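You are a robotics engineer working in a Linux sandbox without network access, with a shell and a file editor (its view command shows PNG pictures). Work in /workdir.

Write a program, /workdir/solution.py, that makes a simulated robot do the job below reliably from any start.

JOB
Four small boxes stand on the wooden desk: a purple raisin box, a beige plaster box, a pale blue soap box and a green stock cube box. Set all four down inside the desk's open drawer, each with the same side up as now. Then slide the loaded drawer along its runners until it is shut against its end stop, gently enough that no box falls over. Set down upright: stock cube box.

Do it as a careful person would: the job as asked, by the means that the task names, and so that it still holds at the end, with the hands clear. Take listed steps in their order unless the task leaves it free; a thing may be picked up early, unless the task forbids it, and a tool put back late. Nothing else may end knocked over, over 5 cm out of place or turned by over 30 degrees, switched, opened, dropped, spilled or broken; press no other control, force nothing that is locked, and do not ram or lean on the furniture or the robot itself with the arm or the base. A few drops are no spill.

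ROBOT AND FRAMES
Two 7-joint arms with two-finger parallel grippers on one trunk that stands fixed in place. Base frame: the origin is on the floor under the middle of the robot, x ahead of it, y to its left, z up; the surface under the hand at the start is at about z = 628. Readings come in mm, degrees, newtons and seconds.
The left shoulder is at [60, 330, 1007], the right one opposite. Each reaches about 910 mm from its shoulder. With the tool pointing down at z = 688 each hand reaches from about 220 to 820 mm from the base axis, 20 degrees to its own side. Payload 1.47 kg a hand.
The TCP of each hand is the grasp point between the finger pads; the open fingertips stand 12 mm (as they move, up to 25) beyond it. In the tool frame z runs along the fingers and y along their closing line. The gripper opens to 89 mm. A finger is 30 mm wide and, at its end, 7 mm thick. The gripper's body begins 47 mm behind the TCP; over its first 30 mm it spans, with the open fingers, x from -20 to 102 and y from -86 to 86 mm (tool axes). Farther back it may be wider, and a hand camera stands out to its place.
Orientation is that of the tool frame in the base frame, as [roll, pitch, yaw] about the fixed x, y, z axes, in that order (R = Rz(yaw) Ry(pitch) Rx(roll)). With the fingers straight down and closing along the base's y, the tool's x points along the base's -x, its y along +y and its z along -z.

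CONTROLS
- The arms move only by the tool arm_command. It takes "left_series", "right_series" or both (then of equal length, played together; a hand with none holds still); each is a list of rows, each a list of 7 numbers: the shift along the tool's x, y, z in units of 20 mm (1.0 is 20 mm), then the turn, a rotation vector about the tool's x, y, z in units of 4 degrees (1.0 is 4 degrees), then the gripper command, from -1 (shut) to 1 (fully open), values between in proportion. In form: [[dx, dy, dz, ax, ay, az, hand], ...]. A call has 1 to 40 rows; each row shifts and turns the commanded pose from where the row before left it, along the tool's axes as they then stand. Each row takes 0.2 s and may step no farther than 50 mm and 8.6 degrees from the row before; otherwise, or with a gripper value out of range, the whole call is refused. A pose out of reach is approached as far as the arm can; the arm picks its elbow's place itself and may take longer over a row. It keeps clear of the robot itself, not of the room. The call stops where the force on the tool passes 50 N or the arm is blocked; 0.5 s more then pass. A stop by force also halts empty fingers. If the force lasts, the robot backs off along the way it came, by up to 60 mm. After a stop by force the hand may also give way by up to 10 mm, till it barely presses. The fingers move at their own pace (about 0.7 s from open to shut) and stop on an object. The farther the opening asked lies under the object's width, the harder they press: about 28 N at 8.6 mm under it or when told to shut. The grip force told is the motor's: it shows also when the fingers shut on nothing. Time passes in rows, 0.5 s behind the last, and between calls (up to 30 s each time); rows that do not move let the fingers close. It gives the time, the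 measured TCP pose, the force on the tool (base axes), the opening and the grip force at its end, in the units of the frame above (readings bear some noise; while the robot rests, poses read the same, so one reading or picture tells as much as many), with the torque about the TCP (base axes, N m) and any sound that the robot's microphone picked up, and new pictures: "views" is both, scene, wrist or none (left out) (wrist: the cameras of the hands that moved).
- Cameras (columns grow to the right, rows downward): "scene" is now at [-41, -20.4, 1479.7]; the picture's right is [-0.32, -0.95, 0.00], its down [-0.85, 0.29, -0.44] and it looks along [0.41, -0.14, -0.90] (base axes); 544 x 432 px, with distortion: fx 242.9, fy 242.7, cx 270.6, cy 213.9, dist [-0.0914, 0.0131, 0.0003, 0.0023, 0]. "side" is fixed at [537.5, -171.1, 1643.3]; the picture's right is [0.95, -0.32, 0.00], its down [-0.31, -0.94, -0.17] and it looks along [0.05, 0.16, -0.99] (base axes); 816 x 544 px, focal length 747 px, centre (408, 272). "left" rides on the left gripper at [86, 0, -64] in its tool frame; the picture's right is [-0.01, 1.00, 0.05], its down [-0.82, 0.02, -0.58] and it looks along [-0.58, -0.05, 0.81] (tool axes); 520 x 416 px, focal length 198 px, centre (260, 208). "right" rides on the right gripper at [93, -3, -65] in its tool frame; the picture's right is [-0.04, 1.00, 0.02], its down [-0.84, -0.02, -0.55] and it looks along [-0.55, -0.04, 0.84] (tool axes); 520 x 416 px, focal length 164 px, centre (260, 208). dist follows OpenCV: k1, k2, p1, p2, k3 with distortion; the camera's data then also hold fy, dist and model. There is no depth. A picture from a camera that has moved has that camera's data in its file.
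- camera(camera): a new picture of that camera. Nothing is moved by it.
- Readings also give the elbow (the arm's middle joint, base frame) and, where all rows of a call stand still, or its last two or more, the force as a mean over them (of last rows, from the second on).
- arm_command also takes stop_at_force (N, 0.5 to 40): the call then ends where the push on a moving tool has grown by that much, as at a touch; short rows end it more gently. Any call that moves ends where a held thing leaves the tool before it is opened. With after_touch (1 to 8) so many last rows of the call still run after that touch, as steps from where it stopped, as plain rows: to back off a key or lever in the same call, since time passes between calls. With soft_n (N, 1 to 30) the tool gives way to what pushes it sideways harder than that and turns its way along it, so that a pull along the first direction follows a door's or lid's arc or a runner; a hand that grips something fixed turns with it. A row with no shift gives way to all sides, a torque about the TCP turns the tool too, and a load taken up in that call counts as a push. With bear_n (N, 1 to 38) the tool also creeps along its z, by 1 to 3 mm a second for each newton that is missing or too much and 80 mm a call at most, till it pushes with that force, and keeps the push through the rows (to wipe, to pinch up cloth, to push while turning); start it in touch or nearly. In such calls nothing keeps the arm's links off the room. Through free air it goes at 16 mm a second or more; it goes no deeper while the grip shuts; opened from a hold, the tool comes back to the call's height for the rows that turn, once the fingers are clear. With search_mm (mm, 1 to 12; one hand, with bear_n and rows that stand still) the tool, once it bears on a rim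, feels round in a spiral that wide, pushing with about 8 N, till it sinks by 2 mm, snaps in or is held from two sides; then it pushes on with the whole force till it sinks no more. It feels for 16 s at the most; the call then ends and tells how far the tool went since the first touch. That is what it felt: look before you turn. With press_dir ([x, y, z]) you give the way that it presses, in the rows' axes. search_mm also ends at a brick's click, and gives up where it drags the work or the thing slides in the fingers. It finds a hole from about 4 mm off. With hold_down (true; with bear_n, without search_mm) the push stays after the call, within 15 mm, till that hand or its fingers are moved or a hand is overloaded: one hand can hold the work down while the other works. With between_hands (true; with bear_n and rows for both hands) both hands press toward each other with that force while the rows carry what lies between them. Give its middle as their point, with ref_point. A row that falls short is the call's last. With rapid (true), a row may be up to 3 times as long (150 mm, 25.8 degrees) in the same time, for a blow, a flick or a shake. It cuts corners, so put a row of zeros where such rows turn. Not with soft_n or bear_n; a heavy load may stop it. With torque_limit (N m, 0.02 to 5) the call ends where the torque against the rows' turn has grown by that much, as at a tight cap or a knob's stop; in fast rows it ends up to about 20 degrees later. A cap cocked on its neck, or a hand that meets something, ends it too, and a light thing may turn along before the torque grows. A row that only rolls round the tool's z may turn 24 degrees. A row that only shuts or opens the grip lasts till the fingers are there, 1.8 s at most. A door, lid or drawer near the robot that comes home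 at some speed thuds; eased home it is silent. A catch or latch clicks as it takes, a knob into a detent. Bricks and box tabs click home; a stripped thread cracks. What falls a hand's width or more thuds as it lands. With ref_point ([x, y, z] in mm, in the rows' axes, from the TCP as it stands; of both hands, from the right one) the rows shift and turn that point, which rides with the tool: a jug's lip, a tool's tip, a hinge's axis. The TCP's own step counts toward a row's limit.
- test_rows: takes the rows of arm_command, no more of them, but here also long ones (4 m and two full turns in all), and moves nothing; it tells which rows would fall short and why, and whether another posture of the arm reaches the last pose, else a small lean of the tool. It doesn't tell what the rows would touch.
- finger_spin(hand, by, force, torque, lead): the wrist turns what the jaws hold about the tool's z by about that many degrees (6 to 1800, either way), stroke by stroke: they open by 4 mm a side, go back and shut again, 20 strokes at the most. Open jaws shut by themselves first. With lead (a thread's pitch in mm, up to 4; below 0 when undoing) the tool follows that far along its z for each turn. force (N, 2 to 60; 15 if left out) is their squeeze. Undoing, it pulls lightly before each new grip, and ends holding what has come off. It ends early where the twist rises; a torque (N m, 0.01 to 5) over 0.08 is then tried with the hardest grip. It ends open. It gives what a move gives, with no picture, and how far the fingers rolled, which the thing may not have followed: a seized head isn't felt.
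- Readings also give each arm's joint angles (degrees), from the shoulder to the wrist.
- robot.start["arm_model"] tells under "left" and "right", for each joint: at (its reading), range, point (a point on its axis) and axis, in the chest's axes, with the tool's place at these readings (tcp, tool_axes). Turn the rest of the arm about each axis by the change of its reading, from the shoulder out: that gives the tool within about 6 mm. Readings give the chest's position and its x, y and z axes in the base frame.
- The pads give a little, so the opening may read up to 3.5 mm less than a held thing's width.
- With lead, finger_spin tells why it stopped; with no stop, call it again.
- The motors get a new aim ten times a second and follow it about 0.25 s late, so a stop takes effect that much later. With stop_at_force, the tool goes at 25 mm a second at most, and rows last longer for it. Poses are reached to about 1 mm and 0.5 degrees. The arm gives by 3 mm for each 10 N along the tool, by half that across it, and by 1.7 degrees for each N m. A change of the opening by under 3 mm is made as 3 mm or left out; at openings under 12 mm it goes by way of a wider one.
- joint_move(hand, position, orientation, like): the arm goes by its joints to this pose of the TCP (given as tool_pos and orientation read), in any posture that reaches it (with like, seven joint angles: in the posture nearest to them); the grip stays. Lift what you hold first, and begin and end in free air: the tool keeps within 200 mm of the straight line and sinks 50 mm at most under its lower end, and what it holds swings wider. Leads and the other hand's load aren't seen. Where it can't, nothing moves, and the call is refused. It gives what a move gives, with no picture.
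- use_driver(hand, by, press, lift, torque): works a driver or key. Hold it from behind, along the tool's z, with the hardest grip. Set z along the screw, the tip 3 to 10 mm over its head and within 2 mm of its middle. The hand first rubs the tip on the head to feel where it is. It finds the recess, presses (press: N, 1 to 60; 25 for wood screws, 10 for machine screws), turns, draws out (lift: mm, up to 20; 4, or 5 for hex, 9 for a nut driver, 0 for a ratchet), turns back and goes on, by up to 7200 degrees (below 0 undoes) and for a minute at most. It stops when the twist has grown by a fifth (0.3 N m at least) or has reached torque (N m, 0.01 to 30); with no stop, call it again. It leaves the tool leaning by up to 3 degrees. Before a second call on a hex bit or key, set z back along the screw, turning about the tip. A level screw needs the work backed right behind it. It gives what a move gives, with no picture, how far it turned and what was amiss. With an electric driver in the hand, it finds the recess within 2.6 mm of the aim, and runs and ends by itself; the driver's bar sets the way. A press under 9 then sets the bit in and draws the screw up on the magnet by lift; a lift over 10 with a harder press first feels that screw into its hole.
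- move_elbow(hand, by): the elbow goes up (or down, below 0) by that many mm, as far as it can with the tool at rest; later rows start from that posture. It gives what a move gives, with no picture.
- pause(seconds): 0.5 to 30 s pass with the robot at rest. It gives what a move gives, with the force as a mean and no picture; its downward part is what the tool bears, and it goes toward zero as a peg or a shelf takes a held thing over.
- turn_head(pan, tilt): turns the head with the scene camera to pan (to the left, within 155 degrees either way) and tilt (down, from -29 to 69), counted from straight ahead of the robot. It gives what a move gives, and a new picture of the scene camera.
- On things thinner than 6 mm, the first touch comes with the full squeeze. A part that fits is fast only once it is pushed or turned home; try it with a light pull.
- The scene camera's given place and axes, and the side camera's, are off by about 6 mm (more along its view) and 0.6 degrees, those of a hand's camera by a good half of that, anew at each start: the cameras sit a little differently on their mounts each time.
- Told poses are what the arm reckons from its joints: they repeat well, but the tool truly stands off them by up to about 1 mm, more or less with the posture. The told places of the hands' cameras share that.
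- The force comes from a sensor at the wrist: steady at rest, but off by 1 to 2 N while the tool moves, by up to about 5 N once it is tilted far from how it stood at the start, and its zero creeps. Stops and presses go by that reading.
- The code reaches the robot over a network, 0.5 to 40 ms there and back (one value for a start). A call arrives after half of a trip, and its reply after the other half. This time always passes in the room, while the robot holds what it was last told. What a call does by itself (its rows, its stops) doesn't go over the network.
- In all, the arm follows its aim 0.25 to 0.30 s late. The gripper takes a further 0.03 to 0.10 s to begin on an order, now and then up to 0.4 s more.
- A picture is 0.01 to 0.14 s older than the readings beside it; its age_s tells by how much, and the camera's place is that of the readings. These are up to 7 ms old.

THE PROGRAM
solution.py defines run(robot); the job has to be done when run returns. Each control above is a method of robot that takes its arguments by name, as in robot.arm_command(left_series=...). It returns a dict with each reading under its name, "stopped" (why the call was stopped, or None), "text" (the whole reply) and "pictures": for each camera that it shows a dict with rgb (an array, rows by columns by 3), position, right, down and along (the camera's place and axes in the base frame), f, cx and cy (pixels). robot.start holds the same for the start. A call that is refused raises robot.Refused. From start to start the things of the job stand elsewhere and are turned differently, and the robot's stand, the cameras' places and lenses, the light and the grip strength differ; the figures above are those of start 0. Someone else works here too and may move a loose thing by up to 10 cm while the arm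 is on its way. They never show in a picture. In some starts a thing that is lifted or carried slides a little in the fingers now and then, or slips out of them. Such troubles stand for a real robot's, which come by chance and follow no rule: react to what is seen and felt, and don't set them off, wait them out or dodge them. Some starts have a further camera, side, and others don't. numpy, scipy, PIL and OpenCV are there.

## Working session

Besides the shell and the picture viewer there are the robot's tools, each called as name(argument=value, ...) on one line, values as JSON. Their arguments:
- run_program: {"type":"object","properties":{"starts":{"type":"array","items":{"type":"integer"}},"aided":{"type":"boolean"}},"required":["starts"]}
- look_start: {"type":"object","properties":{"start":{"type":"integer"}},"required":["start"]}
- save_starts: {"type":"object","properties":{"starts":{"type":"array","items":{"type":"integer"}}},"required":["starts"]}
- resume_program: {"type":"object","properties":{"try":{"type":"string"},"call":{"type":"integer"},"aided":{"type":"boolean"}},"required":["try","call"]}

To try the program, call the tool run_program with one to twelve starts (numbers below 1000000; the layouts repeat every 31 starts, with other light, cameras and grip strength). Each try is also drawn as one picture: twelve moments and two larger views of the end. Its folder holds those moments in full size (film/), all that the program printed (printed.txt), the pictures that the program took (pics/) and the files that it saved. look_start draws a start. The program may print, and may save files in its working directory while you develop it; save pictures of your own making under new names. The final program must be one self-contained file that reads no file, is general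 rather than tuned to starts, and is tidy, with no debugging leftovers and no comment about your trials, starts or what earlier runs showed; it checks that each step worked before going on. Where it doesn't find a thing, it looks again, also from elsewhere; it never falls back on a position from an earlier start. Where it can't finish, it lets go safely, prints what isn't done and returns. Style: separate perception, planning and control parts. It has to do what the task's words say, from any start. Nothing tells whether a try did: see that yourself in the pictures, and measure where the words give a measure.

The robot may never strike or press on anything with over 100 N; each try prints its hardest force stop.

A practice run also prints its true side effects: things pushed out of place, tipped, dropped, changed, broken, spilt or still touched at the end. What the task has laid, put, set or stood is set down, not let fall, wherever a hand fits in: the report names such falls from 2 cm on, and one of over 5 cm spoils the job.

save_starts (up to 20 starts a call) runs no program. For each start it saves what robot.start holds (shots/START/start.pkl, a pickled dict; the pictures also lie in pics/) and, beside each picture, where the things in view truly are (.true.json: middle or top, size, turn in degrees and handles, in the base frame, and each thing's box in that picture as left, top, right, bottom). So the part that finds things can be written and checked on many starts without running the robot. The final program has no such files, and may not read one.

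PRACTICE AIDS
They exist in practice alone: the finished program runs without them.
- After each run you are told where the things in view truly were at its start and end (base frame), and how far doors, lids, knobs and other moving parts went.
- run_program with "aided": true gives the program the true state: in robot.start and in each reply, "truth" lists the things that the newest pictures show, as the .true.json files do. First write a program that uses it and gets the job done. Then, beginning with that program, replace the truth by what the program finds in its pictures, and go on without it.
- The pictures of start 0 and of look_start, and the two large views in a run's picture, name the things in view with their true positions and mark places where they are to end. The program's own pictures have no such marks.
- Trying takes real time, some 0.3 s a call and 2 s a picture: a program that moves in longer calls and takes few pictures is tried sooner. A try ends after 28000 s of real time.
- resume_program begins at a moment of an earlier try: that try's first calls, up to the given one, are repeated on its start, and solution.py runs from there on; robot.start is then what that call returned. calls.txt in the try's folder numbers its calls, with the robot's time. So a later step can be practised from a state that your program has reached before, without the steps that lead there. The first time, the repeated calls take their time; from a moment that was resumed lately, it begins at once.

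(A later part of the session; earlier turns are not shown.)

```bash
cd /workdir && sed -n 1,480p src/c_percept.py
```

```text
# ======================================================================================
# Perception
# ======================================================================================

# A tone is log(red / green), log(green / blue) and the log of the brightness against the
# desk's. A printed or shaded surface shows the tones of streaks: from, to and spread.
TOP_TONE, FLOOR_TONE = (0.48, 0.68, 0.0), (0.28, 0.43, 0.25)
PALETTE = {
    "veneer": [((0.40, 0.45, 0.20), (0.62, 1.10, -0.60), (0.04, 0.15, 0.24)),
               ((0.45, 0.50, 0.10), (0.28, 0.24, 0.50), (0.035, 0.07, 0.15))],
    "lining": [((0.23, 0.36, 0.45), (0.35, 0.56, -0.20), (0.025, 0.07, 0.22))],
    "dark": [((0.02, 0.02, -0.35), (0.15, 0.13, -1.60), (0.06, 0.07, 0.22))],
    "paper": [((0.00, 0.03, 0.85), (0.11, 0.19, 0.75), (0.045, 0.05, 0.24))],
    "blue": [((-0.11, -0.03, 0.80), (0.02, 0.04, 0.20), (0.05, 0.055, 0.20))],
    "purple": [((0.12, -0.08, 0.40), (0.48, -0.50, -0.40), (0.07, 0.10, 0.30))],
    "maroon": [((0.18, 0.13, 0.55), (0.78, 0.32, -0.35), (0.07, 0.08, 0.22))],
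    "green": [((-0.04, 0.33, 0.55), (-0.12, 1.20, -0.10), (0.06, 0.09, 0.20)),
              ((0.02, 0.45, 0.10), (0.08, 1.00, -0.80), (0.07, 0.17, 0.22))]}
WOOD = ("veneer", "lining")
PRINT = ("paper", "blue", "purple", "maroon", "green")
BOX_COLOURS = {"raisin box": ("purple",), "plaster box": ("paper", "maroon"),
               "soap box": ("paper", "blue"), "stock cube box": ("green",)}


def streak_likelihood(tones, start, end, spread):
    start, end, spread = np.float32([start, end, spread])
    way, offset = (end - start) / spread, (tones - start) / spread
    along = offset @ way
    share = np.clip(along / (way @ way), 0, 1)
    square = norm(offset) ** 2 - 2 * share * along + share ** 2 * (way @ way)
    return (1 + square / 6) ** -4.5 / (spread.prod() * (2.35 + norm(way)))


def sample(image, pixels):
    """The image's values at a table of pixel places."""
    return cv2.remap(image, np.float32(pixels), None, cv2.INTER_LINEAR,
                     borderMode=cv2.BORDER_REPLICATE)


def camera_pose(picture):
    axes = np.c_[picture["right"], picture["down"], picture["along"]]
    return make_pose(picture["position"], Rotation.from_matrix(axes).as_matrix())


class Mount:
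    """How far a camera sits off its told place: a shift and a turn, in its own axes."""

    def __init__(self, millimetres, degrees):
        self.spread = np.r_[millimetres * np.array([1, 1, 2]), np.full(3, degrees * DEG)]
        self.offset = np.eye(4)

    @property
    def measures(self):
        return np.r_[self.offset[:3, 3], rotation_vector(self.offset[:3, :3])]

    @measures.setter
    def measures(self, values):
        self.offset = make_pose(values[:3], Rotation.from_rotvec(values[3:]).as_matrix())

    def expected(self):
        return np.zeros(6), self.spread


@dataclass(eq=False)
class Fingertips:
    """The ends of a hand's fingers. Their known place tells how its camera is mounted."""
    tool: np.ndarray
    gap: float
    measures: tuple = ()

    def expected(self):
        return (), ()

    def _pads(self, start, end):
        tip, side = fingertip(self.gap), self.gap / 2
        return [Block.spanning(self.tool, (-13.7, 15.2), (s * side, s * (side + 7.6)),
                               (tip - start, tip - end)) for s in (-1, 1)]

    def parts(self):
        return [(pad, ("dark",), 14) for pad in self._pads(2.2, 32)]

    def roots(self):
        """Where the pads join the rest of the fingers and have no outline."""
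        return [root.grown(4) for root in self._pads(32, 32)]


class View:
    """One picture, with its camera and with the robot's own parts masked out."""

    STRIDE = 4

    def __init__(self, picture, mount, robot_balls, fingertips=None):
        self.mount, self.fingertips = mount, fingertips
        self.told = camera_pose(picture)
        self.focal = np.array([picture["f"], picture.get("fy", picture["f"])])
        self.centre = np.array([picture["cx"], picture["cy"]]) - 0.5
        self.distortion = np.array(picture.get("dist", np.zeros(5)), float)
        self.rgb = cv2.GaussianBlur(np.asarray(picture["rgb"], np.float32), (0, 0), 0.6)
        self.rgb *= max(1.0, 190 / (np.percentile(self.rgb, 99) + 1))
        self.size = np.array(self.rgb.shape[1::-1])
        red, green, blue = np.moveaxis(np.log(self.rgb + 8), -1, 0)
        self.tones = np.dstack([red - green, green - blue, (red + green + blue) / 3])
        self.rays = self._rays()
        self.unmasked = self._unmasked(robot_balls)
        self.shares = {}

    @property
    def pose(self):
        return self.told @ self.mount.offset

    @property
    def eye(self):
        return self.pose[:3, 3]

    def _rays(self):
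        columns, rows = (np.arange(0, n, self.STRIDE) + self.STRIDE / 2 for n in self.size)
        flat = (np.stack(np.meshgrid(columns, rows), -1) - self.centre) / self.focal
        rays = cv2.undistortPoints(flat.reshape(-1, 1, 2), np.eye(3), self.distortion)[:, 0]
        rays = np.c_[rays, np.ones(len(rays))].reshape(len(rows), len(columns), 3)
        return rays / norm(rays)[..., None]

    def _unmasked(self, balls):
        centres, radii = apply(inverse(self.pose), balls[:, :3]), balls[:, 3] + 3
        edge = np.sqrt(np.maximum(norm(centres) ** 2 - radii ** 2, 0))
        return ~(self.rays @ centres[edge > 0].T > edge[edge > 0]).any(-1)

    def local(self, points):
        return (points - self.eye) @ self.pose[:3, :3]

    def project(self, points):
        """Pixel places of points; those behind or far beside the camera land off the picture."""
        local = self.local(points)
        flat = local[..., :2] / np.maximum(local[..., 2:], 1e-3)
        if self.distortion.any():
            k1, k2, p1, p2, k3 = self.distortion
            x, y = np.moveaxis(np.clip(flat, -2, 2), -1, 0)
            r = x * x + y * y
            bend = np.stack([2 * p1 * x * y + p2 * (r + 2 * x * x),
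                             2 * p2 * x * y + p1 * (r + 2 * y * y)], -1)
            scale = 1 + r * (k1 + r * (k2 + r * k3))
            flat = np.where(r[..., None] < 4, flat * scale[..., None] + bend, flat)
        return np.clip(flat, -50, 50) * self.focal + self.centre

    def open_at(self, pixels):
        inside = ((pixels > 2) & (pixels < self.size - 3)).all(-1)
        cells = (np.clip(pixels, 0, self.size - 1) / self.STRIDE).astype(int)
        return inside & self.unmasked[cells[..., 1], cells[..., 0]]

    def shows(self, points, past=()):
        """Which points are in the picture, hidden neither by the robot nor by the given blocks."""
        shown = self.open_at(self.project(points))
        for block in past:
            shown &= ~block.hides(self.eye, points)
        return shown

    def brownness(self, least=0.13, most=1.0):
        """From 1 for browns with a redness in this range to -1 for all other tones."""
        smooth = cv2.blur(self.tones, (5, 5))
        grey = smooth[(np.abs(smooth[..., 1]) < 0.14) & (np.abs(smooth[..., 2] - 4.5) < 0.9)]
        cast = np.median(np.vstack([grey, np.zeros(3)]), 0) * (1, 1, 0)
        red, yellow, light = np.moveaxis(self.tones - np.float32(cast), -1, 0)
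        margins = [(red - least) / 0.05, (most - red) / 0.08, (yellow - 0.2) / 0.07,
                   (light - 3.5) / 0.2]
        return np.clip(np.minimum.reduce(margins), -1, 1)

    def sort_colours(self, desk):
        """Takes the colour cast and the exposure from the wood, and applies the palette."""
        top = desk.to_base(lattice((10, 420), (-30, desk.left_end - 10), 0, 12))
        near = min(desk.face + 30, -12)
        floor = desk.to_base(lattice((near, 0), desk.inside[1], desk.floor + 1, 12))
        brown, casts = self.brownness(), []
        for points, tone, past in ((top, TOP_TONE, []), (floor, FLOOR_TONE, desk.screens())):
            pixels = self.project(points)
            wood = self.shows(points, past) & (sample(brown, pixels) > -0.5)
            casts.append(sample(self.tones, pixels)[wood] - tone)
        casts = np.vstack(casts + [np.tile((0, 0, 4.4), (5, 1))])
        cast, odds = np.median(casts, 0), {}
        for name, streaks in PALETTE.items():
            tones = self.tones - np.float32(cast * ((1, 0.5, 1) if name in WOOD else (0.5, 0.3, 1)))
            odds[name] = np.mean([streak_likelihood(tones, *streak) for streak in streaks], 0)
        total = sum(odds.values()) + 0.1
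        self.shares = {name: np.float32(part / total) for name, part in odds.items()}

    def share(self, names):
        """For each pixel, the chance that it shows one of the named surfaces."""
        return sum(self.shares[name] for name in names)

    def drop_image(self):
        """Frees the pixels; what was traced in them needs only the camera."""
        self.rgb = self.tones = self.shares = None


def overlay(views, images, points):
    """What each view's image holds at a table of points; NaN where it does not show them."""
    return np.array([np.where(view.shows(points), sample(image, view.project(points)), np.nan)
                     for view, image in zip(views, images)])


def consensus(layers):
    """Agreement of overlaid evidence, in which a no weighs more than a yes."""
    known = ~np.isnan(layers)
    weights = known * np.where(layers < 0, 2.5, 1.0)
    return (weights * np.nan_to_num(layers)).sum(0) / np.maximum(weights.sum(0), 1)


# ---- Fitting models to edges ----

@dataclass
class Trace:
    """Where points of a thing's outline were found in one view."""
    view: View
    thing: object
    index: np.ndarray       # into the thing's edge points
    pixels: np.ndarray
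    normals: np.ndarray
    sureness: np.ndarray    # from 0, where no edge showed, to 1
    spread: np.ndarray      # in pixels

    def errors(self, points):
        away = self.view.project(points) - self.pixels
        return (away * self.normals).sum(1) / self.spread

    def agrees(self, tolerance=1.2):
        errors = self.errors(edge_points(self.thing)[self.index])
        return (self.sureness > 0.3) & (np.abs(errors) < tolerance)


def edge_points(thing):
    return np.vstack([block.edges(count)[:, 0] for block, _, count in thing.parts()])


def trace_outline(view, thing, reach, screens, backdrops):
    """Looks for a thing's outline within `reach` mm of where the model has it.

    Points are left out where a screen hides them or a backdrop of like colour lies behind them.
    """
    found, first = [], 0
    for block, colours, count in thing.parts():
        edges = block.edges(count)
        points, sight = edges[:, 0], edges[:, 0] - view.eye
        facing = np.einsum("nfi,ni->nf", edges[:, 2:], sight) < 0
        depth = view.local(points)[:, 2]
        usable = (facing[:, 0] != facing[:, 1]) & (depth > 40)
        apart = norm(view.project(points + edges[:, 1]) - view.project(points))
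        usable &= (np.arange(len(edges)) // len(EDGES) + 1) % np.ceil(2.5 / (apart + 1e-6)) == 0
        own = thing is view.fingertips
        usable &= own | view.shows(points)
        for screen in screens:
            usable &= ~screen.hides(view.eye, points - 4 * sight / norm(sight)[:, None])
        for backdrop in backdrops:
            usable &= ~backdrop.hides(view.eye, points + 0.6 * sight)
        index = np.flatnonzero(usable)
        if len(index):
            pixels, normals, sureness, spread = find_edges(view, edges[index], colours, reach)
            sureness *= own | view.open_at(pixels + 2 * normals)
            found.append((index + first, pixels, normals, sureness, spread))
        first += len(edges)
    return [Trace(view, thing, *map(np.concatenate, zip(*found)))] if found else []


def trace_scene(views, desk, boxes, reach):
    traces = []
    for view in views:
        screens = [screen.grown(-1) for screen in desk.screens()] + desk.keep_out()
        traces += trace_outline(view, desk, reach, screens, desk.flanks() + boxes)
        if tips := view.fingertips:
            traces += trace_outline(view, tips, min(reach, 6), tips.roots(), [])
        for box in boxes:
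            screens = [screen.grown(4) for screen in desk.screens()] if desk.holds(box) else []
            others = [b.grown(3) for b in boxes if b is not box]
            traces += trace_outline(view, box, reach, screens, others)
    return traces


def find_edges(view, edges, colours, reach):
    """Across each edge point, the sharpest step from these colours to others."""
    points = edges[:, 0]
    pixels = view.project(points)
    along = view.project(points + 0.1 * edges[:, 1]) - pixels
    along /= norm(along)[:, None] + 1e-9
    normals = along @ [[0, 1], [-1, 0]]
    outward = view.project(points + edges[:, 2] + edges[:, 3]) - pixels
    normals *= np.sign((normals * outward).sum(1))[:, None]
    scale = view.focal[0] / view.local(points)[:, 2]
    limit = np.clip(reach * scale, 2.5, 25)
    steps = np.arange(-limit.max() - 4, limit.max() + 4, 0.4)
    lines = pixels[:, None] + steps[:, None] * normals[:, None]
    band = [lines + side * along[:, None] for side in (-1.5, 0, 1.5)]
    inside, rgb = (np.mean([sample(image, line) for line in band], 0)
                   for image in (view.share(colours), view.rgb))
    contrast = ndimage.correlate1d(inside, np.r_[np.ones(10), 0, -np.ones(10)] / 10, axis=1)
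    sharpness = norm(np.gradient(rgb, axis=1)) + 1.5
    merit = np.maximum(contrast, 0) ** 1.5 * sharpness * (np.abs(steps) < limit[:, None])
    best = np.arange(len(points)), merit.argmax(1)
    sureness = np.clip((contrast[best] - 0.15) / 0.4, 0, 1)
    return lines[best], normals, sureness, np.hypot(1.0, scale)


def adjust(traces, desk, tolerance):
    """Moves the things and the cameras' mounts so that the outlines fall on their traces."""
    things = list(dict.fromkeys([desk] + [trace.thing for trace in traces]))
    unknowns = things + list(dict.fromkeys(trace.view.mount for trace in traces))
    ends = np.cumsum([len(unknown.measures) for unknown in unknowns])
    columns = dict(zip(unknowns, np.split(np.arange(ends[-1]), ends[:-1])))
    for _ in range(3):
        values = np.concatenate([unknown.measures for unknown in unknowns])
        expected, spread = np.hstack([unknown.expected() for unknown in unknowns])
        rows, errors = [np.diag(1 / spread)], [(values - expected) / spread]
        for box in (thing for thing in things if isinstance(thing, Box) and not thing.askew):
            resting = np.zeros((1, len(values)))    # its foot less the height of what it stands on
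            resting[0, [columns[box][2], 2, 5]] = 4, -4, -4 * desk.holds(box)
            rows.append(resting)
            errors.append(resting @ values)
        shapes = {thing: edge_motions(thing) for thing in things}
        for trace in traces:
            points, motions = (part[trace.index] for part in shapes[trace.thing])
            error = trace.errors(points)
            pull = np.stack([trace.errors(points + 0.1 * a) - error for a in (X, Y, Z)], 1) / 0.1
            twist = np.cross(points - trace.view.eye, pull)
            axes = trace.view.pose[:3, :3]
            row = np.zeros((len(points), len(values)))
            row[:, columns[trace.thing]] = np.einsum("ni,nik->nk", pull, motions)
            row[:, columns[trace.view.mount]] = -np.c_[pull @ axes, twist @ axes]
            weight = trace.sureness / (1 + (error / tolerance) ** 2)
            rows.append(row * weight[:, None])
            errors.append(error * weight)
        rows, errors = np.vstack(rows), np.concatenate(errors)
        values = values - np.linalg.solve(rows.T @ rows, rows.T @ errors)
        for unknown in unknowns:
            unknown.measures = values[columns[unknown]]


def edge_motions(thing):
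    """A thing's edge points, and how they move with each of its measures."""
    points, probe = edge_points(thing), replace(thing)
    motions = np.zeros(points.shape + (len(thing.measures),))
    for i, step in enumerate(1e-3 * np.eye(len(thing.measures))):
        probe.measures = thing.measures + step
        motions[..., i] = (edge_points(probe) - points) / 1e-3
    return points, motions


def support(traces, thing, tolerance=1.2):
    """The share of a thing's outline that showed where the model has it, and of how many points."""
    agrees = [a for trace in traces if trace.thing is thing for a in trace.agrees(tolerance)]
    return sum(agrees) / max(len(agrees), 1), len(agrees)


# ---- Finding the desk ----

def guess_desks(views, height):
    """Rough places for the desk, each with a score up to 1, from its outline seen from above."""
    cell = 10.0
    plane = lattice((-500, 1500), (-1300, 1300), height, cell)
    top, lining, drawer = (
        np.float32(consensus(overlay(views, [v.brownness(*red) for v in views], plane - drop * Z)))
        for drop, red in ((0, (0.25, 1)), (45, (0.13, 0.4)), (45, (0.13, 1))))
    offsets = lattice((-600, 600), (-600, 600), 0, cell)
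    end, half = Desk.left_end, Desk.front_half
    patches = [(top, 2.0, (10, 480), (20, end - 5)), (top, 1.0, (10, 480), (end - 60, end - 5)),
               (top, 1.0, (0, 40), (-450, end - 5)), (top, -2.0, (-80, 480), (end + 5, end + 80)),
               (lining, 2.0, (-150, -10), (25 - half, half - 25)),
               (drawer, 1.0, (-170, 0), (5 - half, half - 5)),
               (drawer, -0.7, (-400, -310), (-half, half)),
               (drawer, -0.7, (-260, -10), (half + 5, half + 70)),
               (drawer, -1.0, (-260, -10), (-half - 70, -half - 5))]
    yaws, scores = np.arange(0, 360, 3) * DEG, []
    for axes in turn(Z, yaws)[:, :3, :3]:
        x, y, _ = np.moveaxis(offsets @ axes, -1, 0)
        score = 0
        for layer in (top, lining, drawer):
            masks = [(weight, (x > xs[0]) & (x < xs[1]) & (y > ys[0]) & (y < ys[1]))
                     for which, weight, xs, ys in patches if which is layer]
            kernel = sum(weight * mask / mask.sum() for weight, mask in masks)
            score = score + cv2.filter2D(layer, -1, kernel, borderType=cv2.BORDER_CONSTANT)
        within_reach = (plane @ axes[:, 0] > 100) & (norm(plane[..., :2]) < 1100)
        scores.append(score * within_reach / sum(abs(patch[1]) for patch in patches))
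    scores = np.array(scores)
    for _ in range(4):
        k, *spot = np.unravel_index(scores.argmax(), scores.shape)
        origin = plane[tuple(spot)]
        yield Desk(level_pose(*origin, yaws[k]), 190.0), scores.max()
        scores[(np.cos(yaws - yaws[k]) > 0.9)[:, None, None] & (norm(plane - origin) < 120)] = 0


def find_opening(views, desk):
    """How far the drawer stands out, roughly: where most of its outline shows."""
    def merit(opening):
        traces = trace_scene(views, replace(desk, opening=opening), [], 10)
        return sum((trace.sureness - 0.5).sum() for trace in traces)

    return max(np.arange(0, 380, 12.0), key=merit)


def find_clutter(views, desk, boxes):
    """Blocks for the tall things, which stand where no view shows the desk's top or a box."""
    cell, height, margin = 2.0, 200.0, 4.0
    table = lattice((0, 480), (-200, desk.left_end - 4), 0, cell)
    points = desk.to_base(table)
    wood = overlay(views, [view.share(WOOD) for view in views], points)
    for layer, view in zip(wood, views):
        layer[~view.shows(points, [box.grown(3) for box in boxes])] = np.nan
    bare = (wood >= 0.5).any(0)
    covered = (wood < 0.5).any(0) & ~bare
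    trust = np.clip((table[..., 1] + 110) / 50, 0.03, 1)    # the far side is seen at a slant only
    blocks = []
    while (depth := ndimage.distance_transform_edt(np.pad(covered, 1))[1:-1, 1:-1]).max() > 8:
        seed = np.unravel_index(depth.argmax(), depth.shape)
        yaw, ranges = best_rectangle(trust * (1.0 * covered - bare - 0.05), seed)
        xs, ys = cell * ranges + (-margin, margin)
        frame = desk.frame @ level_pose(*table[seed], yaw)
        blocks.append(Block.spanning(frame, xs, ys, (0, height)))
        covered &= blocks[-1].distance(points + Z) > 0
    return blocks


def best_rectangle(evidence, seed):
    """The turn and the ranges, in cells from the seed, of the rectangle with most evidence."""
    reach, fits = 120, []
    offsets = lattice((-reach, reach), (-reach, reach), 0, 1)
    evidence = np.pad(evidence, 1, constant_values=-0.05)
    for yaw in np.arange(90) * DEG:
        turned = sample(evidence.T, offsets @ turn(Z, yaw)[:2, :3].T + seed + 1)
        ranges = reach + np.array([(-5, 5), (-5, 5)])
        for axis in (0, 1, 0, 1):
            running = np.moveaxis(turned, axis, 0)[:, slice(*ranges[1 - axis])].sum(1).cumsum()
            ranges[axis] = running[:reach].argmin() + 1, running[reach:].argmax() + reach + 1
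        fits.append((np.ptp(running[ranges[1] - 1]), yaw, ranges - reach - 0.5))
    return max(fits)[1:]


# ---- Finding the boxes ----

class BoxSearch:
    """Searches views for boxes on the desk's top or in the drawer, beside the known ones."""

    def __init__(self, views, desk, in_drawer, known):
        self.views, self.desk, self.known = views, desk, known
        self.random = np.random.default_rng(0)
        self.level = desk.floor if in_drawer else 0.0
        self.area = desk.inside if in_drawer else ((0, 480), (-170, desk.left_end))
        self.weights = [self._weights(view, in_drawer) for view in views]

    def _weights(self, view, in_drawer):
        """How much each pixel tells: nothing where the robot, the desk or a box is in the way."""
        desk, eye = self.desk, self.desk.local(view.eye)
        rays = view.rays @ (desk.frame[:3, :3].T @ view.pose[:3, :3]).T
        height = desk.wall_top if in_drawer else 25.0
        hits = eye + rays * (height - eye[2]) / np.minimum(rays[..., 2:], -1e-3)
        low, high = np.array(self.area).T
        outside = np.maximum(low - hits[..., :2], hits[..., :2] - high)
        if in_drawer:
            tells = (hits[..., 0] > low[0]) & (outside[..., 1] < 0)
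            for screen in desk.top(), desk.front():
                tells &= ~screen.hides(view.eye, desk.to_base(hits))
        else:
            tells = outside.max(-1) < 50
        for box in self.known:
            tells &= ~box.hides(view.eye, desk.to_base(eye + 2000 * rays))
        return cv2.resize(np.float32(tells & view.unmasked), tuple(view.size))

    def candidates(self, name, askew):
        """Likely poses of a box: the area that each explains, and the box."""
        images = [weights * (0.7 * view.share(BOX_COLOURS[name]) + 0.6 * view.share(PRINT)
                             - 0.7 * view.share(WOOD) - 0.3)
                  for view, weights in zip(self.views, self.weights)]
        spots = self.desk.to_base(lattice(*self.area, self.level, 5))
        heat = np.nansum(overlay(self.views, images, spots + 20 * Z), 0)
        heat = cv2.GaussianBlur(heat, (0, 0), 2.2)
        warm = heat > max(0.1, 0.3 * heat.max())
        sums, seen = ([image.cumsum(1) for image in group] for group in (images, self.weights))
        sizes, found = np.sort(BOX_SIZES[name])[::-1] / 2, []
        for seed in spots[warm][spread_out(spots[warm], np.argsort(-heat[warm]), 6)]:
            stands = [self._climb(sums, seed, Box(np.eye(4), sizes[order], name, askew=askew))
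                      for order in ([0, 1, 2], [0, 2, 1], [1, 2, 0])]
            area, box = max(stands, key=lambda stand: stand[0])
            shown = self._total(seen, box.at(CORNERS)[None], seed)[0]
            if area > max(0.3 * shown, 500):
```

```bash
cd /workdir && sed -n 480,720p src/c_percept.py
```

```text
            if area > max(0.3 * shown, 500):
                found.append((area, box))
        return found

    def _climb(self, sums, seed, box):
        """Sets the box where its outline takes in most evidence, near the seed."""
        best = level_pose(*seed + box.half[2] * Z, np.arange(12) * 15 * DEG)
        freedom = np.array([(1, 1, box.askew), 1.3 * DEG * np.array([box.askew, box.askew, 1])])
        for spread in (24, 20, 15) * box.askew + (11, 7, 4, 2.5, 1.2):
            poses = np.tile(best, (70 if box.askew else 13, 1, 1))
            noise = self.random.normal(size=(len(poses), 2, 3)) * spread * freedom
            noise[:len(best)] = 0
            poses[:, :3, 3] += noise[:, 0]
            poses[:, :3, :3] = Rotation.from_rotvec(noise[:, 1]).as_matrix() @ poses[:, :3, :3]
            corners = apply(poses, CORNERS * box.half)
            sunk = np.maximum(seed[2] - corners[..., 2].min(1), 0)
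            poses[:, 2, 3] += sunk
            totals = self._total(sums, corners + sunk[:, None, None] * Z, seed)
            best = poses[np.argsort(-totals)[:6]]
        box.pose = best[0]
        return totals.max(), box.recast(max(ROLLS, key=lambda roll: box.pose[2] @ roll[2]))

    def _total(self, sums, corners, seed):
        """The evidence within the outlines of cuboids, over all views, in square mm."""
        total = np.zeros(len(corners))
        for view, running in zip(self.views, sums):
            depth = view.local(seed)[2]
            if depth > 60:
                total += outline_sums(running, view.project(corners)) * (depth / view.focal[0]) ** 2
        return total


def outline_sums(running, corners):
    """An image's sum within each cuboid's outline, from its running sums along the rows."""
    height, width = running.shape
    top, bottom = (np.clip(end(corners[..., 1], 1), 0, height - 1) for end in (np.min, np.max))
    rows = top[:, None] + (bottom - top)[:, None] * (np.arange(16) + 0.5) / 16
    start, way = corners[:, EDGES[:, 0], None], np.diff(corners[:, EDGES], axis=2)
    share = (rows[:, None] - start[..., 1]) / (way[..., 1] + 1e-9)
    crossed, columns = np.abs(share - 0.5) <= 0.5, start[..., 0] + share * way[..., 0]
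    left, right = (sample(running, np.dstack([np.clip(ends - 0.5, 0, width - 1), rows])) for ends in
                   (np.where(crossed, columns, width).min(1), np.where(crossed, columns, 0).max(1)))
    return (right - left).mean(1) * (bottom - top)


def find_boxes(views, desk, names, known=(), askew=False):
    """Those of the named boxes that the views show, no two of them in one place."""
    searches = [BoxSearch(views, desk, in_drawer, known) for in_drawer in (False, True)]
    options = [[c for search in searches for c in search.candidates(name, askew)] + [(0, None)]
               for name in names]

    @functools.cache
    def overlap(one, two):
        return one.distance(two.at(lattice((-1, 1), (-1, 1), -0.3, 0.25).reshape(-1, 3))).min() < -5

    def worth(choice):
        boxes = [box for _, box in choice if box]
        pairs = [*itertools.combinations(boxes, 2),
                 *itertools.product(boxes, () if askew else known)]
        return -1 if any(overlap(*pair) for pair in pairs) else sum(area for area, _ in choice)

    return [box for _, box in max(itertools.product(*options), key=worth) if box]


def face_prints(views, box, screens):
    """For each face of a box: how sharply the best view shows it, and its pattern."""
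    face, prints = lattice((-0.8, 0.8), (-0.8, 0.8), 1, 0.04), []
    for axis, side in itertools.product(range(3), (-1, 1)):
        points = box.at(np.roll(face * (1, 1, side), axis + 1, -1))
        best = 0.0, np.zeros(face.shape[:2])
        for view in views:
            sight = view.eye - points.mean((0, 1))
            facing = side * box.pose[:3, axis] @ sight / norm(sight)
            sharpness = (facing - 0.2) * min(view.focal[0] / norm(sight), 1)
            if sharpness > best[0] and view.shows(points, screens).mean() > 0.85:
                light = sample(view.tones[..., 2], view.project(points))
                cells = 25 / np.roll(box.half, -axis - 1)[:2]   # to the mm
                fine, broad = (ndimage.gaussian_filter(light, blur * cells) for blur in (1.5, 14))
                best = sharpness, (fine - broad) / np.hypot((fine - broad).std(), 0.02)
        prints.append(best)
    return prints


def likeness(prints, others):
    """How well the patterns agree face by face, each weighted by the poorer of its two sights."""
    return sum(min(a, b) * ((one * two).mean() - 0.45)
               for (a, one), (b, two) in zip(prints, others))


class Scene:
    """What is known of the desk, the boxes and the things around them."""

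    DESK_HEIGHT = 740.0     # of a usual desk: where the search begins

    def __init__(self):
        self.desk, self.clutter = None, []
        self.boxes, self.traces = {}, []
        self.prints, self.meant = {}, {}
        self.set_down = set()   # the boxes that were last let go on a surface, and did not fall

    def waiting(self):
        """The boxes that still have to be picked up."""
        return [box for box in self.boxes.values() if box not in self.stored()]

    def lies_right(self, box):
        return self.desk.holds(box) and not box.rolls_needed and not box.askew

    def stored(self):
        return [box for box in self.boxes.values()
                if box.name in self.set_down and self.lies_right(box)]

    def neighbours(self, box):
        return [b for b in self.boxes.values() if b is not box]

    def missing(self):
        return [name for name in BOX_SIZES if name not in self.boxes]

    def lost(self, box):
        del self.boxes[box.name]

    def taken(self, box):
        self.lost(box)
        self.set_down.discard(box.name)

    def placed(self, box):
        self.boxes[box.name], self.meant[box.name] = box, box.up[2]
        self.set_down.add(box.name)

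    def _fit(self, views, desk, boxes, reaches):
        """Fits the desk and the boxes to new views and to the earlier traces."""
        for reach in reaches:
            fresh = trace_scene(views, desk, boxes, reach)
            adjust(self.traces + fresh, desk, max(1.0, reach / 5))
        return fresh

    def locate_desk(self, views):
        """Finds the desk in views from afar, and tells whether they leave no doubt."""
        best = 0.0
        for desk, score in guess_desks(views, self.DESK_HEIGHT):
            if score + 1.5 < best:
                break
            for view in views:
                view.sort_colours(desk)
            desk.opening = max(find_opening(views, desk), 100)
            share, count = support(self._fit(views, desk, [], (45, 30, 18, 10, 6)), desk)
            score += share * min(count / 200, 1) + len(find_boxes(views, desk, BOX_SIZES)) / 8
            if score > best:
                best, self.desk, self.clutter = score, desk, desk.unexplored()
            for view in views:
                view.mount.offset = np.eye(4)
        return best > 1.6

    def survey(self, views):
        """Finds the boxes and the clutter in views from several sides."""
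        desk = self.desk
        for view in views:
            view.sort_colours(desk)
        if not self.traces:
            desk.opening = find_opening(views, desk)
            self._fit(views, desk, [], (30, 18, 10, 6))
        known = list(self.boxes.values())
        traces = trace_scene(views, desk, known, 4)
        stayed = [box for box in known for share, count in [support(traces, box, 2.5)]
                  if share > 0.7 or count < 12]
        found = self._search(views, stayed)
        self.boxes = {box.name: box for box in stayed + found}
        self.traces += self._fit(views, desk, stayed + found, (4, 3))
        self.clutter = find_clutter(views, desk, stayed + found)
        for box in found:
            self._recognise(views, box)

    def _search(self, views, known):
        """The other boxes that the views show: standing flat or, failing that, askew."""
        best = {name: (0.42, None) for name in BOX_SIZES if all(b.name != name for b in known)}
        for askew in (False, True):
            sure = known + [box for share, box in best.values() if share > 0.65]
            names = [name for name, (share, _) in best.items() if share <= 0.65
                     and (name in self.prints or not askew)]
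            found = find_boxes(views, self.desk, names, sure, askew) if names else []
            traces = self._fit(views, self.desk, sure + found, (8, 5, 3)) if found else []
            for box in found:
                share = support(traces, box)[0] - 0.08 * askew
                say('found', box.name, askew, round(share, 2), support(traces, box)[1], self.desk.local(box.middle), 2 * box.half, round(np.degrees(np.arccos(min(box.pose[2, 2], 1)))))  #DEV
                if share > best[box.name][0]:
                    best[box.name] = share, box
        return [box for _, box in best.values() if box]

    def _recognise(self, views, box):
        """Learns a box's print at first sight; later the print tells which side was up."""
        screens = self.neighbours(box) + self.desk.screens()
        if box.name not in self.prints:
            self.prints[box.name] = box, face_prints(views, box, screens)
            self.set_down.add(box.name)
            return
        first, prints = self.prints[box.name]
        meant = self.meant.get(box.name, 1.0)
        bias = 0.3 if box.name in self.set_down else 0.04

        def merit(roll):
            unturned = abs(roll[2, 2] - meant) < 0.5
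            return likeness(prints, face_prints(views, box.recast(roll), screens)) + bias * unturned

        rolls = [roll for roll in ROLLS
                 if (np.argsort(box.recast(roll).half) == np.argsort(first.half)).all()]
        box.up = max(rolls, key=merit)[2, :3]
        say('side', box.name, box.up, [(r[2, :3].astype(int).tolist(), round(merit(r), 2)) for r in rolls])  #DEV

    def confirms(self, view, box, least_share):
        """Whether a close view shows the box where it is thought to be. If so, it is taken in."""
        view.sort_colours(self.desk)
        twin, others = replace(box), self.neighbours(box)
        for reach in (9, 5, 3):
            fresh = [trace for trace in trace_scene([view], self.desk, others + [twin], reach)
                     if trace.thing is twin]
            adjust(self.traces + fresh, self.desk, max(1.0, reach / 5))
        share, count = support(fresh, twin, 1.8)
        moved = norm(twin.at(CORNERS) - box.at(CORNERS)).max()
        say('confirm', box.name, round(share, 2), count, round(moved, 1))  #DEV
        if count >= 12 and (share < least_share or moved > 7):
            return False
        self.traces += [replace(trace, thing=box) for trace in fresh]
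        adjust(self.traces, self.desk, 1.0)
        first, prints = self.prints[box.name]
        if first is box:
            closer = face_prints([view], box, others)
            prints[:] = [max(pair, key=lambda face: face[0]) for pair in zip(prints, closer)]
        return True

    def drawer_moved(self, opening):
        """The drawer takes its boxes along, and what was traced before no longer holds."""
        move = shift(*(self.desk.opening - opening) * self.desk.frame[:3, 0])
        for box in self.stored():
            box.pose = move @ box.pose
        self.desk.opening, self.traces = opening, []

    def measure_opening(self, view):
        view.sort_colours(self.desk)
        self.drawer_moved(find_opening([view], self.desk))
```

```bash
cd /workdir && sed -n 1,420p src/d_plan.py
```

```text
# ======================================================================================
# Planning
# ======================================================================================

FAR = 60.0          # clearances are not told apart beyond this
TRAVEL_ROOM = 14.0  # the clearance kept on the way from one place to the next
LINK_ROOM = 10.0    # what the arm's links keep on top of the hand's clearance


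@dataclass
class Obstacles:
    blocks: list
    balls: np.ndarray = None

    def plus(self, blocks):
        return replace(self, blocks=self.blocks + list(blocks))

    def clearance(self, centres, radii):
        """The least distance from any obstacle, for each set of balls in a stack."""
        least = np.full(centres.shape[:-2], FAR)
        if not least.size:
            return least
        middles = centres.mean(-2)
        spans = (norm(centres - middles[..., None, :]) + radii).max(-1)
        for solid in self.blocks:
            near = solid.distance(middles) - spans < least
            if near.any():
                gaps = (solid.distance(centres[near]) - radii).min(-1)
                least[near] = np.minimum(least[near], gaps)
        if self.balls is not None:
            near = self._from_balls(middles) - spans < least
            if near.any():
                gaps = (self._from_balls(centres[near]) - radii).min(-1)
                least[near] = np.minimum(least[near], gaps)
        return least

    def _from_balls(self, points):
        gaps = cdist(points.reshape(-1, 3), self.balls[:, :3]) - self.balls[:, 3]
        return gaps.min(1).reshape(points.shape[:-1])


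@dataclass
class Reach:
    """A pose that the tool sinks to from straight above, and the posture it comes from."""
    tool: np.ndarray
    above: np.ndarray
    standoff: np.ndarray
    posture: np.ndarray     # at the standoff
    cost: float


@dataclass
class Grasp:
    hand: str
    box: Box
    reach: Reach
    load: Box               # the gripped box in the tool frame, with the z that it is set down with
    width: float
    gap: float              # the opening on the way down
    room: float


@dataclass(eq=False)
class Place:
    box: Box
    reach: Reach
    room: float


@dataclass
class Drag:
    """A box drawn over the desk by fingertips that press on its top."""
    hand: str
    box: Box
    reach: Reach
    move: np.ndarray

    GAP = 12.0


@dataclass
class Stroke:
    """A push of the shut fingers on the drawer's face."""
    hand: str
    touch: np.ndarray       # the tool at the face, in the desk frame, with the drawer shut
    until: float            # the opening at which the stroke ends
    posture: np.ndarray     # a little before the face
    cost: float

    LEAD = 20.0

    def tool(self, desk, opening):
        return desk.frame @ shift(-opening) @ self.touch


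def squeeze_cost(room, ample):
    return 13 * np.maximum(1 - room / ample, 0) ** 2


def release_gap(width):
    return min(width + 12, FULL_GAP)


def side_grips(box, quarter):
    """Ways to pinch one pair of a box's sides: tool poses, holds and costs.

    The tool tilts about its closing line. A little lean or skew, which the box follows as the
    fingers shut, adds reach where nothing else does.
    """
    length, width, height = 2 * box.half[[quarter % 2, 1 - quarter % 2, 2]]
    deep = max(4.0, height - 32)
    tilt, lean, skew, along, lowest = grid(
        np.radians([0, 7, 14, 21, 28, 36, 45, 54, -7, -14, -21, -28, -36, -45, -54]),
        np.radians([0, -8, 8]), np.radians([0, -11, 11]),
        np.linspace(-1, 1, 7) * max(length / 2 - 13, 3), (deep, max(deep + 4, height - 12)))
    x, y, back = grid(np.linspace(-16, 16, 9), (-1, 1), np.linspace(0, 38, 11))
    pads = np.c_[x, y * width / 2, fingertip(width - 2) - back]

    def seated(rotations):
        points = apply(rotations, pads)
        rise = lowest - points[..., 2].min(1)
        touching = points[..., 2] + rise[:, None] < height
        middles = apply(rotations, pads * (1, 0, 1))
        centre = (middles * touching[..., None]).sum(1) / touching.sum(1)[:, None]
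        place = shift(along - centre[:, 0], -centre[:, 1], rise - height / 2)
        return turn(Z, quarter * np.pi / 2) @ place @ rotations

    square = turn(Y, tilt) @ DOWN
    tools = box.pose @ seated(turn(Z, skew) @ turn(X, lean) @ square)
    cost = ((tilt / (30 * DEG)) ** 2 + (along / 25) ** 2 + 4.0 * (lean != 0) + 4.0 * (skew != 0)
            + 2.5 * (lowest > deep) + 0.8 * (width > length) + 1.0 * (height > 1.3 * length))
    spread = 32 * np.abs(np.tan(skew)) + height * np.abs(np.tan(lean))
    return tools, inverse(seated(square)), cost, width, width + spread


def grip_families(box, rolling):
    """The box as it will be set down, with what side_grips gives, for each pair of its sides.

    With `rolling`, it is set down a quarter turn nearer to right side up.
    """
    for quarter, angle in itertools.product(range(4), (-90, 90) if rolling else (0,)):
        rolled = box.recast(turn((Y, X)[quarter % 2], angle * DEG))
        if not rolling or rolled.rolls_needed < box.rolls_needed:
            flatter = min(box, rolled, key=lambda b: b.half[2])
            tools, holds, *rest = side_grips(flatter, quarter)
            yield rolled, tools, holds @ inverse(flatter.pose) @ rolled.pose, *rest


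def level_routes(start, end, heights):
    """Ways for a box, as (step, way, 4, 4) in the desk frame: up, and round one corner to the end.

    The box turns on the way, and is upright again by the corner.
    """
    leaning = np.cross(Z, start[:3, 2])
    leaning *= np.arccos(min(start[2, 2], 1)) / max(norm(leaning), 1e-9)
    yaw = heading(Rotation.from_rotvec(-leaning).as_matrix() @ start[:3, :3])
    swing = (heading(end) - yaw) % (2 * np.pi)
    x, y, z, turned, swing = grid(
        (-70, 35, start[0, 3]), [*np.linspace(start[1, 3], end[1, 3], 3), 90], heights,
        (0, 0.5, 1), (swing, swing - 2 * np.pi))
    stops = ((*start[:2, 3], z, yaw, 1), (x, y, z, yaw + turned * swing, 0),
             (*end[:2, 3], z, yaw + swing, 0))
    up, corner, over = (np.array(np.broadcast_arrays(*stop)) for stop in stops)
    *places, tilted = np.hstack([np.linspace(up, corner, 18, False, axis=1),
                                 np.linspace(corner, over, 19, axis=1)])
    routes = level_pose(*places)
    tilts = Rotation.from_rotvec(tilted[:, :1] * leaning).as_matrix()
    routes[..., :3, :3] = tilts[:, None] @ routes[..., :3, :3]
    return routes


class Planner:
    """Chooses postures, paths, grasps, places and pushes for what a Scene knows."""

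    def __init__(self, arms, scene):
        self.arms, self.scene = arms, scene
        self.idle = {}      # the posture of each arm while the other one works
        self.random = np.random.default_rng(0)
        trunk = shift(*(arms["left"].shoulder + arms["right"].shoulder) / 2)
        self.trunk = [Block.spanning(trunk, (-200, 118), (-460, 460), (-320, -262)),
                      Block.spanning(trunk, (-150, 30), (-90, 90), (-1000, -300)),
                      Block.spanning(trunk, (-200, -70), (-60, 60), (-300, 560))]
        self.mounts = [Block.spanning(shift(*arm.shoulder), (-70, 70), (-70, 70), (-270, 70))
                       for arm in arms.values()]

    # ---- Clearance ----

    def obstacles(self, hand, boxes):
        """All that is in a hand's way, but for the surfaces that the boxes stand on."""
        desk = self.scene.desk
        blocks = self.trunk + desk.fittings() + desk.keep_out() + self.scene.clutter + list(boxes)
        balls = self.arms[other(hand)].coarse_balls(self.idle[other(hand)]) + (0, 0, 0, 15)
        return Obstacles(blocks, balls)

    def everything(self, hand):
        return self.obstacles(hand, self.scene.boxes.values()).plus(self.scene.desk.supports())

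    def link_room(self, hand, q, obstacles):
        return obstacles.clearance(*self.arms[hand].link_balls(q)) - LINK_ROOM

    def room(self, hand, q, balls, obstacles):
        tools = self.arms[hand].tool(q)
        return np.minimum(obstacles.plus(self.mounts).clearance(*carried(tools, balls)),
                          self.link_room(hand, q, obstacles))

    # ---- Paths ----

    def path(self, hand, start, goal, balls, obstacles):
        """Postures that lead from start to goal by straight moves of the joints, or None."""
        for scatter in (0, 60, 200):
            nodes = np.vstack([start, goal, self._waypoints(hand, start, goal, scatter)])
            room = self.room(hand, nodes, balls, obstacles)
            keep = (room > TRAVEL_ROOM) | (np.arange(len(nodes)) < 2)
            route = self._search(hand, nodes[keep], room[keep], balls, obstacles)
            if route is not None:
                return route
        return None

    def _waypoints(self, hand, start, goal, scatter):
        arm = self.arms[hand]
        ends = np.array([start, goal, np.r_[start[:6], goal[6]], np.r_[goal[:6], start[6]],
                         (start + goal) / 2])
        which, rise = grid(range(len(ends)), (0, 35, 80, 140, 220))
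        raised, reached = arm.solve(shift(z=rise) @ arm.tool(ends)[which], ends[which])
        raised = raised[reached & ((rise > 0) | (which > 1))]
        around = np.vstack([ends, raised])
        around = around[self.random.integers(len(around), size=scatter)]
        around += self.random.normal(size=around.shape) * np.radians([25, 18, 12, 18, 15, 20, 40])
        return np.vstack([raised, np.clip(around, arm.low, arm.high)])

    def _search(self, hand, nodes, room, balls, obstacles):
        """The shortest way from node 0 to node 1; a leg is checked only when a way needs it."""
        levers = np.array([600, 600, 400, 450, 280, 280, 120])
        lengths = cdist(nodes * levers, nodes * levers)
        costs, checked = lengths + 60, set()
        for _ in range(250):
            total, before = dijkstra(costs, indices=1, return_predecessors=True)
            if not np.isfinite(total[0]):
                return None
            route = [0]
            while route[-1] != 1:
                route.append(before[route[-1]])
            for a, b in zip(route, route[1:]):
                if (a, b) in checked:
                    continue
                leg = np.linspace(nodes[a], nodes[b], int(lengths[a, b] / 12) + 3)
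                gone = np.linspace(0, lengths[a, b], len(leg))
                needed = np.minimum(room[a] + 0.05 * gone, room[b] + 0.05 * gone[::-1]) - 1.5
                needed = np.minimum(needed, TRAVEL_ROOM)
                if (self.room(hand, leg, balls, obstacles) < needed).any():
                    costs[a, b] = costs[b, a] = 0
                    break
                checked.add((a, b))
            else:
                return [q for a, b in zip(route, route[1:])
                        for q in self._split(hand, nodes[a], nodes[b])]
        return None

    def _split(self, hand, a, b):
        """Cuts a leg until the tool stays near the straight line on each piece."""
        way = self.arms[hand].tool(np.linspace(a, b, 9))[:, :3, 3]
        if norm(way - np.linspace(way[0], way[-1], 9)).max() < 35:
            return [b]
        return self._split(hand, a, (a + b) / 2) + self._split(hand, (a + b) / 2, b)

    def rest_postures(self, hand, now):
        """Folded postures out of the other arm's way, the best first."""
        arm = self.arms[hand]
        outward = np.sign(arm.shoulder[1])
        q = np.tile(np.radians([0.0, -42, 0, 135, 0, 87, 0]), (6, 1))
        q[:, 0] = arm.sense * outward * np.radians([35, 20, 5, -10, -25, -40])
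        q[:, 6] = np.clip(now[6], -90 * DEG, 90 * DEG)
        return q[self.room(hand, q, arm.hand_balls(FULL_GAP), self.everything(hand)) > 35]

    # ---- Looking ----

    def viewpoints(self, hand, now, view, eye, targets):
        """Postures that show the targets to a hand's camera from near the eye, the best first.

        `view` is any picture of that camera with the fingers open.
        """
        arm = self.arms[hand]
        inward = (arm.shoulder - eye) * (1, 1, 0)
        back, spin, pitch = grid(np.arange(0, 281, 40.0), np.arange(0, 360, 20) * DEG,
                                 np.radians([8, 20, 32]))
        eyes = eye + back[:, None] * inward / norm(inward)
        along = targets.mean(0) - eyes
        along /= norm(along)[:, None]
        right = np.cross(np.c_[np.cos(spin), np.sin(spin), 0 * spin], along)
        right /= norm(right)[:, None]
        cameras = shift(*eyes.T)
        cameras[:, :3, :3] = np.stack([right, np.cross(along, right), along], -1)
        cameras = cameras @ turn(X, -pitch)
        shown = view.shows(apply(view.pose @ inverse(cameras), targets)).mean(1)
        tools = cameras @ inverse(arm.lens)
        q, reached = arm.solve(tools)
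        cost = (12 * (1 - shown) + back / 50 + 2 * (1 + tools[:, 2, 2]) + arm.strain(q)
                + 0.25 * np.abs(q - now).max(1))
        q, cost = q[reached], cost[reached]
        clear = self.room(hand, q, arm.hand_balls(FULL_GAP), self.everything(hand)) > 22
        return q[clear][np.argsort(cost[clear])]

    # ---- Picking and placing ----

    def reaches(self, hand, tools, rise, costs, balls, obstacles):
        """A Reach for each tool pose that the arm can sink to along `rise`, under its index."""
        arm = self.arms[hand]
        solid = obstacles.plus(self.scene.desk.supports())
        q, reached = arm.solve(tools)
        index = np.flatnonzero(reached)
        index = index[self.link_room(hand, q[index], solid) > 0]
        if not len(index):
            return {}
        q, tools = q[index], tools[index]
        above = shift(*rise) @ tools
        standoff = self._standoffs(above, balls, solid)
        ways = [shift(*rise * share) @ tools for share in (0.33, 0.67)] + [above, standoff]
        postures, through = arm.follow(q, ways)
        through &= self.room(hand, postures[-1], balls, solid) > 5
        strain = np.maximum(arm.strain(q), arm.strain(postures[-1]))
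        return {i: Reach(tools[k], above[k], standoff[k], postures[-1, k], costs[i] + strain[k])
                for k, i in enumerate(index) if through[k]}

    @staticmethod
    def _standoffs(poses, balls, obstacles):
        """The poses, each moved a little aside if it is too near something to travel from."""
        tight = obstacles.clearance(*carried(poses, balls)) < TRAVEL_ROOM
        bearing = np.arange(8) * np.pi / 4
        aside = shift(20 * np.cos(bearing), 20 * np.sin(bearing), 5) @ poses[tight][:, None]
        best = obstacles.clearance(*carried(aside, balls)).argmax(1)
        poses = poses.copy()
        poses[tight] = aside[np.arange(len(best)), best]
        return poses

    def grasps(self, hand, box, neighbours, rolling=None):
        """The ways in which a hand can pick up a box, the best first."""
        arm, desk = self.arms[hand], self.scene.desk
        obstacles, floors = self.obstacles(hand, neighbours), Obstacles(desk.supports())
        height = 2 * box.half[2] + 40
        if desk.holds(box) or box.askew:
            obstacles, height = obstacles.plus(desk.supports()[:1 + box.askew]), max(height, 95)
        found = []
        for rolled, tools, holds, cost, width, span in grip_families(
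                box, box.rolls_needed if rolling is None else rolling):
            wrists = tools[:, :3, 3] - 247 * tools[:, :3, 2]
            usable = (span < WIDEST_GRIP) & (norm(wrists - arm.shoulder) < 725)
            centres, radii = carried(inverse(holds), arm.housing)
            usable &= (centres[..., 2] - radii).min(1) + rolled.half[2] > 6
            usable[usable] = floors.clearance(*carried(tools[usable], arm.housing)) > 6
            order = np.flatnonzero(usable)[np.argsort(cost[usable], kind="stable")]
            closing = tools[0, :3, 1]
            rise = Z - closing[2] * closing
            for part in np.split(order, range(180, len(order), 180)):
                if not len(part) or (found and cost[part[0]] > found[0].reach.cost + 1):
                    break
                gaps, room = self._openings(arm, tools[part], width, span[part], obstacles)
                part, gaps, room = part[room > 1], gaps[room > 1], room[room > 1]
                if not len(part):
                    continue
                reaches = self.reaches(hand, tools[part], height * rise / norm(rise),
                                       cost[part] + squeeze_cost(room, 9),
                                       arm.hand_balls(FULL_GAP), obstacles.plus([box]))
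                found += [Grasp(hand, box, reach, replace(rolled, pose=holds[part[k]], askew=False),
                                width, gaps[k], room[k]) for k, reach in reaches.items()]
                found.sort(key=lambda grasp: grasp.reach.cost)
        return found

    @staticmethod
    def _openings(arm, tools, width, span, obstacles):
        """For each tool pose, the opening with most room on both sides of the fingers."""
        gaps = np.unique(np.minimum(width + np.array([5, 8, 12, 17, 24, 32]), FULL_GAP))
        outside = [obstacles.clearance(*carried(tools, np.vstack([pad_balls(g), linkage_balls(g)])))
                   for g in gaps]
        room = np.minimum(np.minimum.accumulate(outside), (gaps[:, None] - span) / 2)
        housing = obstacles.clearance(*carried(tools, arm.housing)) - 2
        return gaps[room.argmax(0)], np.minimum(room.max(0), housing)

    def places(self, grasp, in_drawer=True, count=700):
        """Free places for a gripped box, on the drawer's floor or on the desk's top."""
        arm, desk, load = self.arms[grasp.hand], self.scene.desk, grasp.load
        area = desk.inside if in_drawer else ((10, 300), (-20, desk.left_end - 10))
        surface, *others = desk.supports()[::-1 if in_drawer else 1]
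        yaw = self.random.integers(24, size=count) * 15 * DEG
        yaw[::2] = self.random.integers(4, size=len(yaw[::2])) * 90 * DEG
        extent = np.abs(turn(Z, yaw)[:, :2, :3]) @ load.half + 9
        low, high = np.array(area).T
        spare = high - low - 2 * extent
        spot = low + extent + self.random.random((count, 2)) * spare
        poses = desk.frame @ level_pose(*spot.T, desk.floor * in_drawer + load.half[2], yaw)
        tools = poses @ inverse(load.pose)
        balls = self.laden_balls(grasp, release_gap(grasp.width))
        beside = [box for box in self.scene.neighbours(grasp.box) if desk.holds(box) == in_drawer]
        obstacles = self.obstacles(grasp.hand, beside).plus(others)
        room = obstacles.clearance(*carried(tools, balls))
        gripping = arm.hand_balls(grasp.width - 2)
        off_surface = Obstacles([surface]).clearance(*carried(tools, gripping))
        good = np.flatnonzero((spare.min(1) > 0) & (room > 4) & (off_surface > 0.5))
        if not len(good):
            return []
        cost = squeeze_cost(room, 18) / 2 + 0.3 * np.abs(np.sin(2 * yaw))
        reaches = self.reaches(grasp.hand, tools[good], 95 * Z, cost[good], balls, obstacles)
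        for reach in reaches.values():
            reach.cost += 0.25 * np.abs(reach.posture - grasp.reach.posture).max()
        return [Place(replace(load, pose=poses[good[k]]), reach, room[good[k]])
                for k, reach in reaches.items()]

    def laden_balls(self, grasp, gap):
        """A hand together with the box that it grips."""
        load = np.column_stack(carried(grasp.load.pose, outline_balls(grasp.load.half)))
        return np.vstack([self.arms[grasp.hand].hand_balls(gap), load])

    def pick_order(self, hands, last_hand):
        """Grasps for as many of the waiting boxes as can be stored, with their possible places.

        The easiest box goes first, which makes room for the fingers at its neighbours.
        """
        standing, order, options = list(self.scene.boxes.values()), [], {}
        waiting = [box for box in self.scene.waiting() if box.rolls_needed < 2]
```

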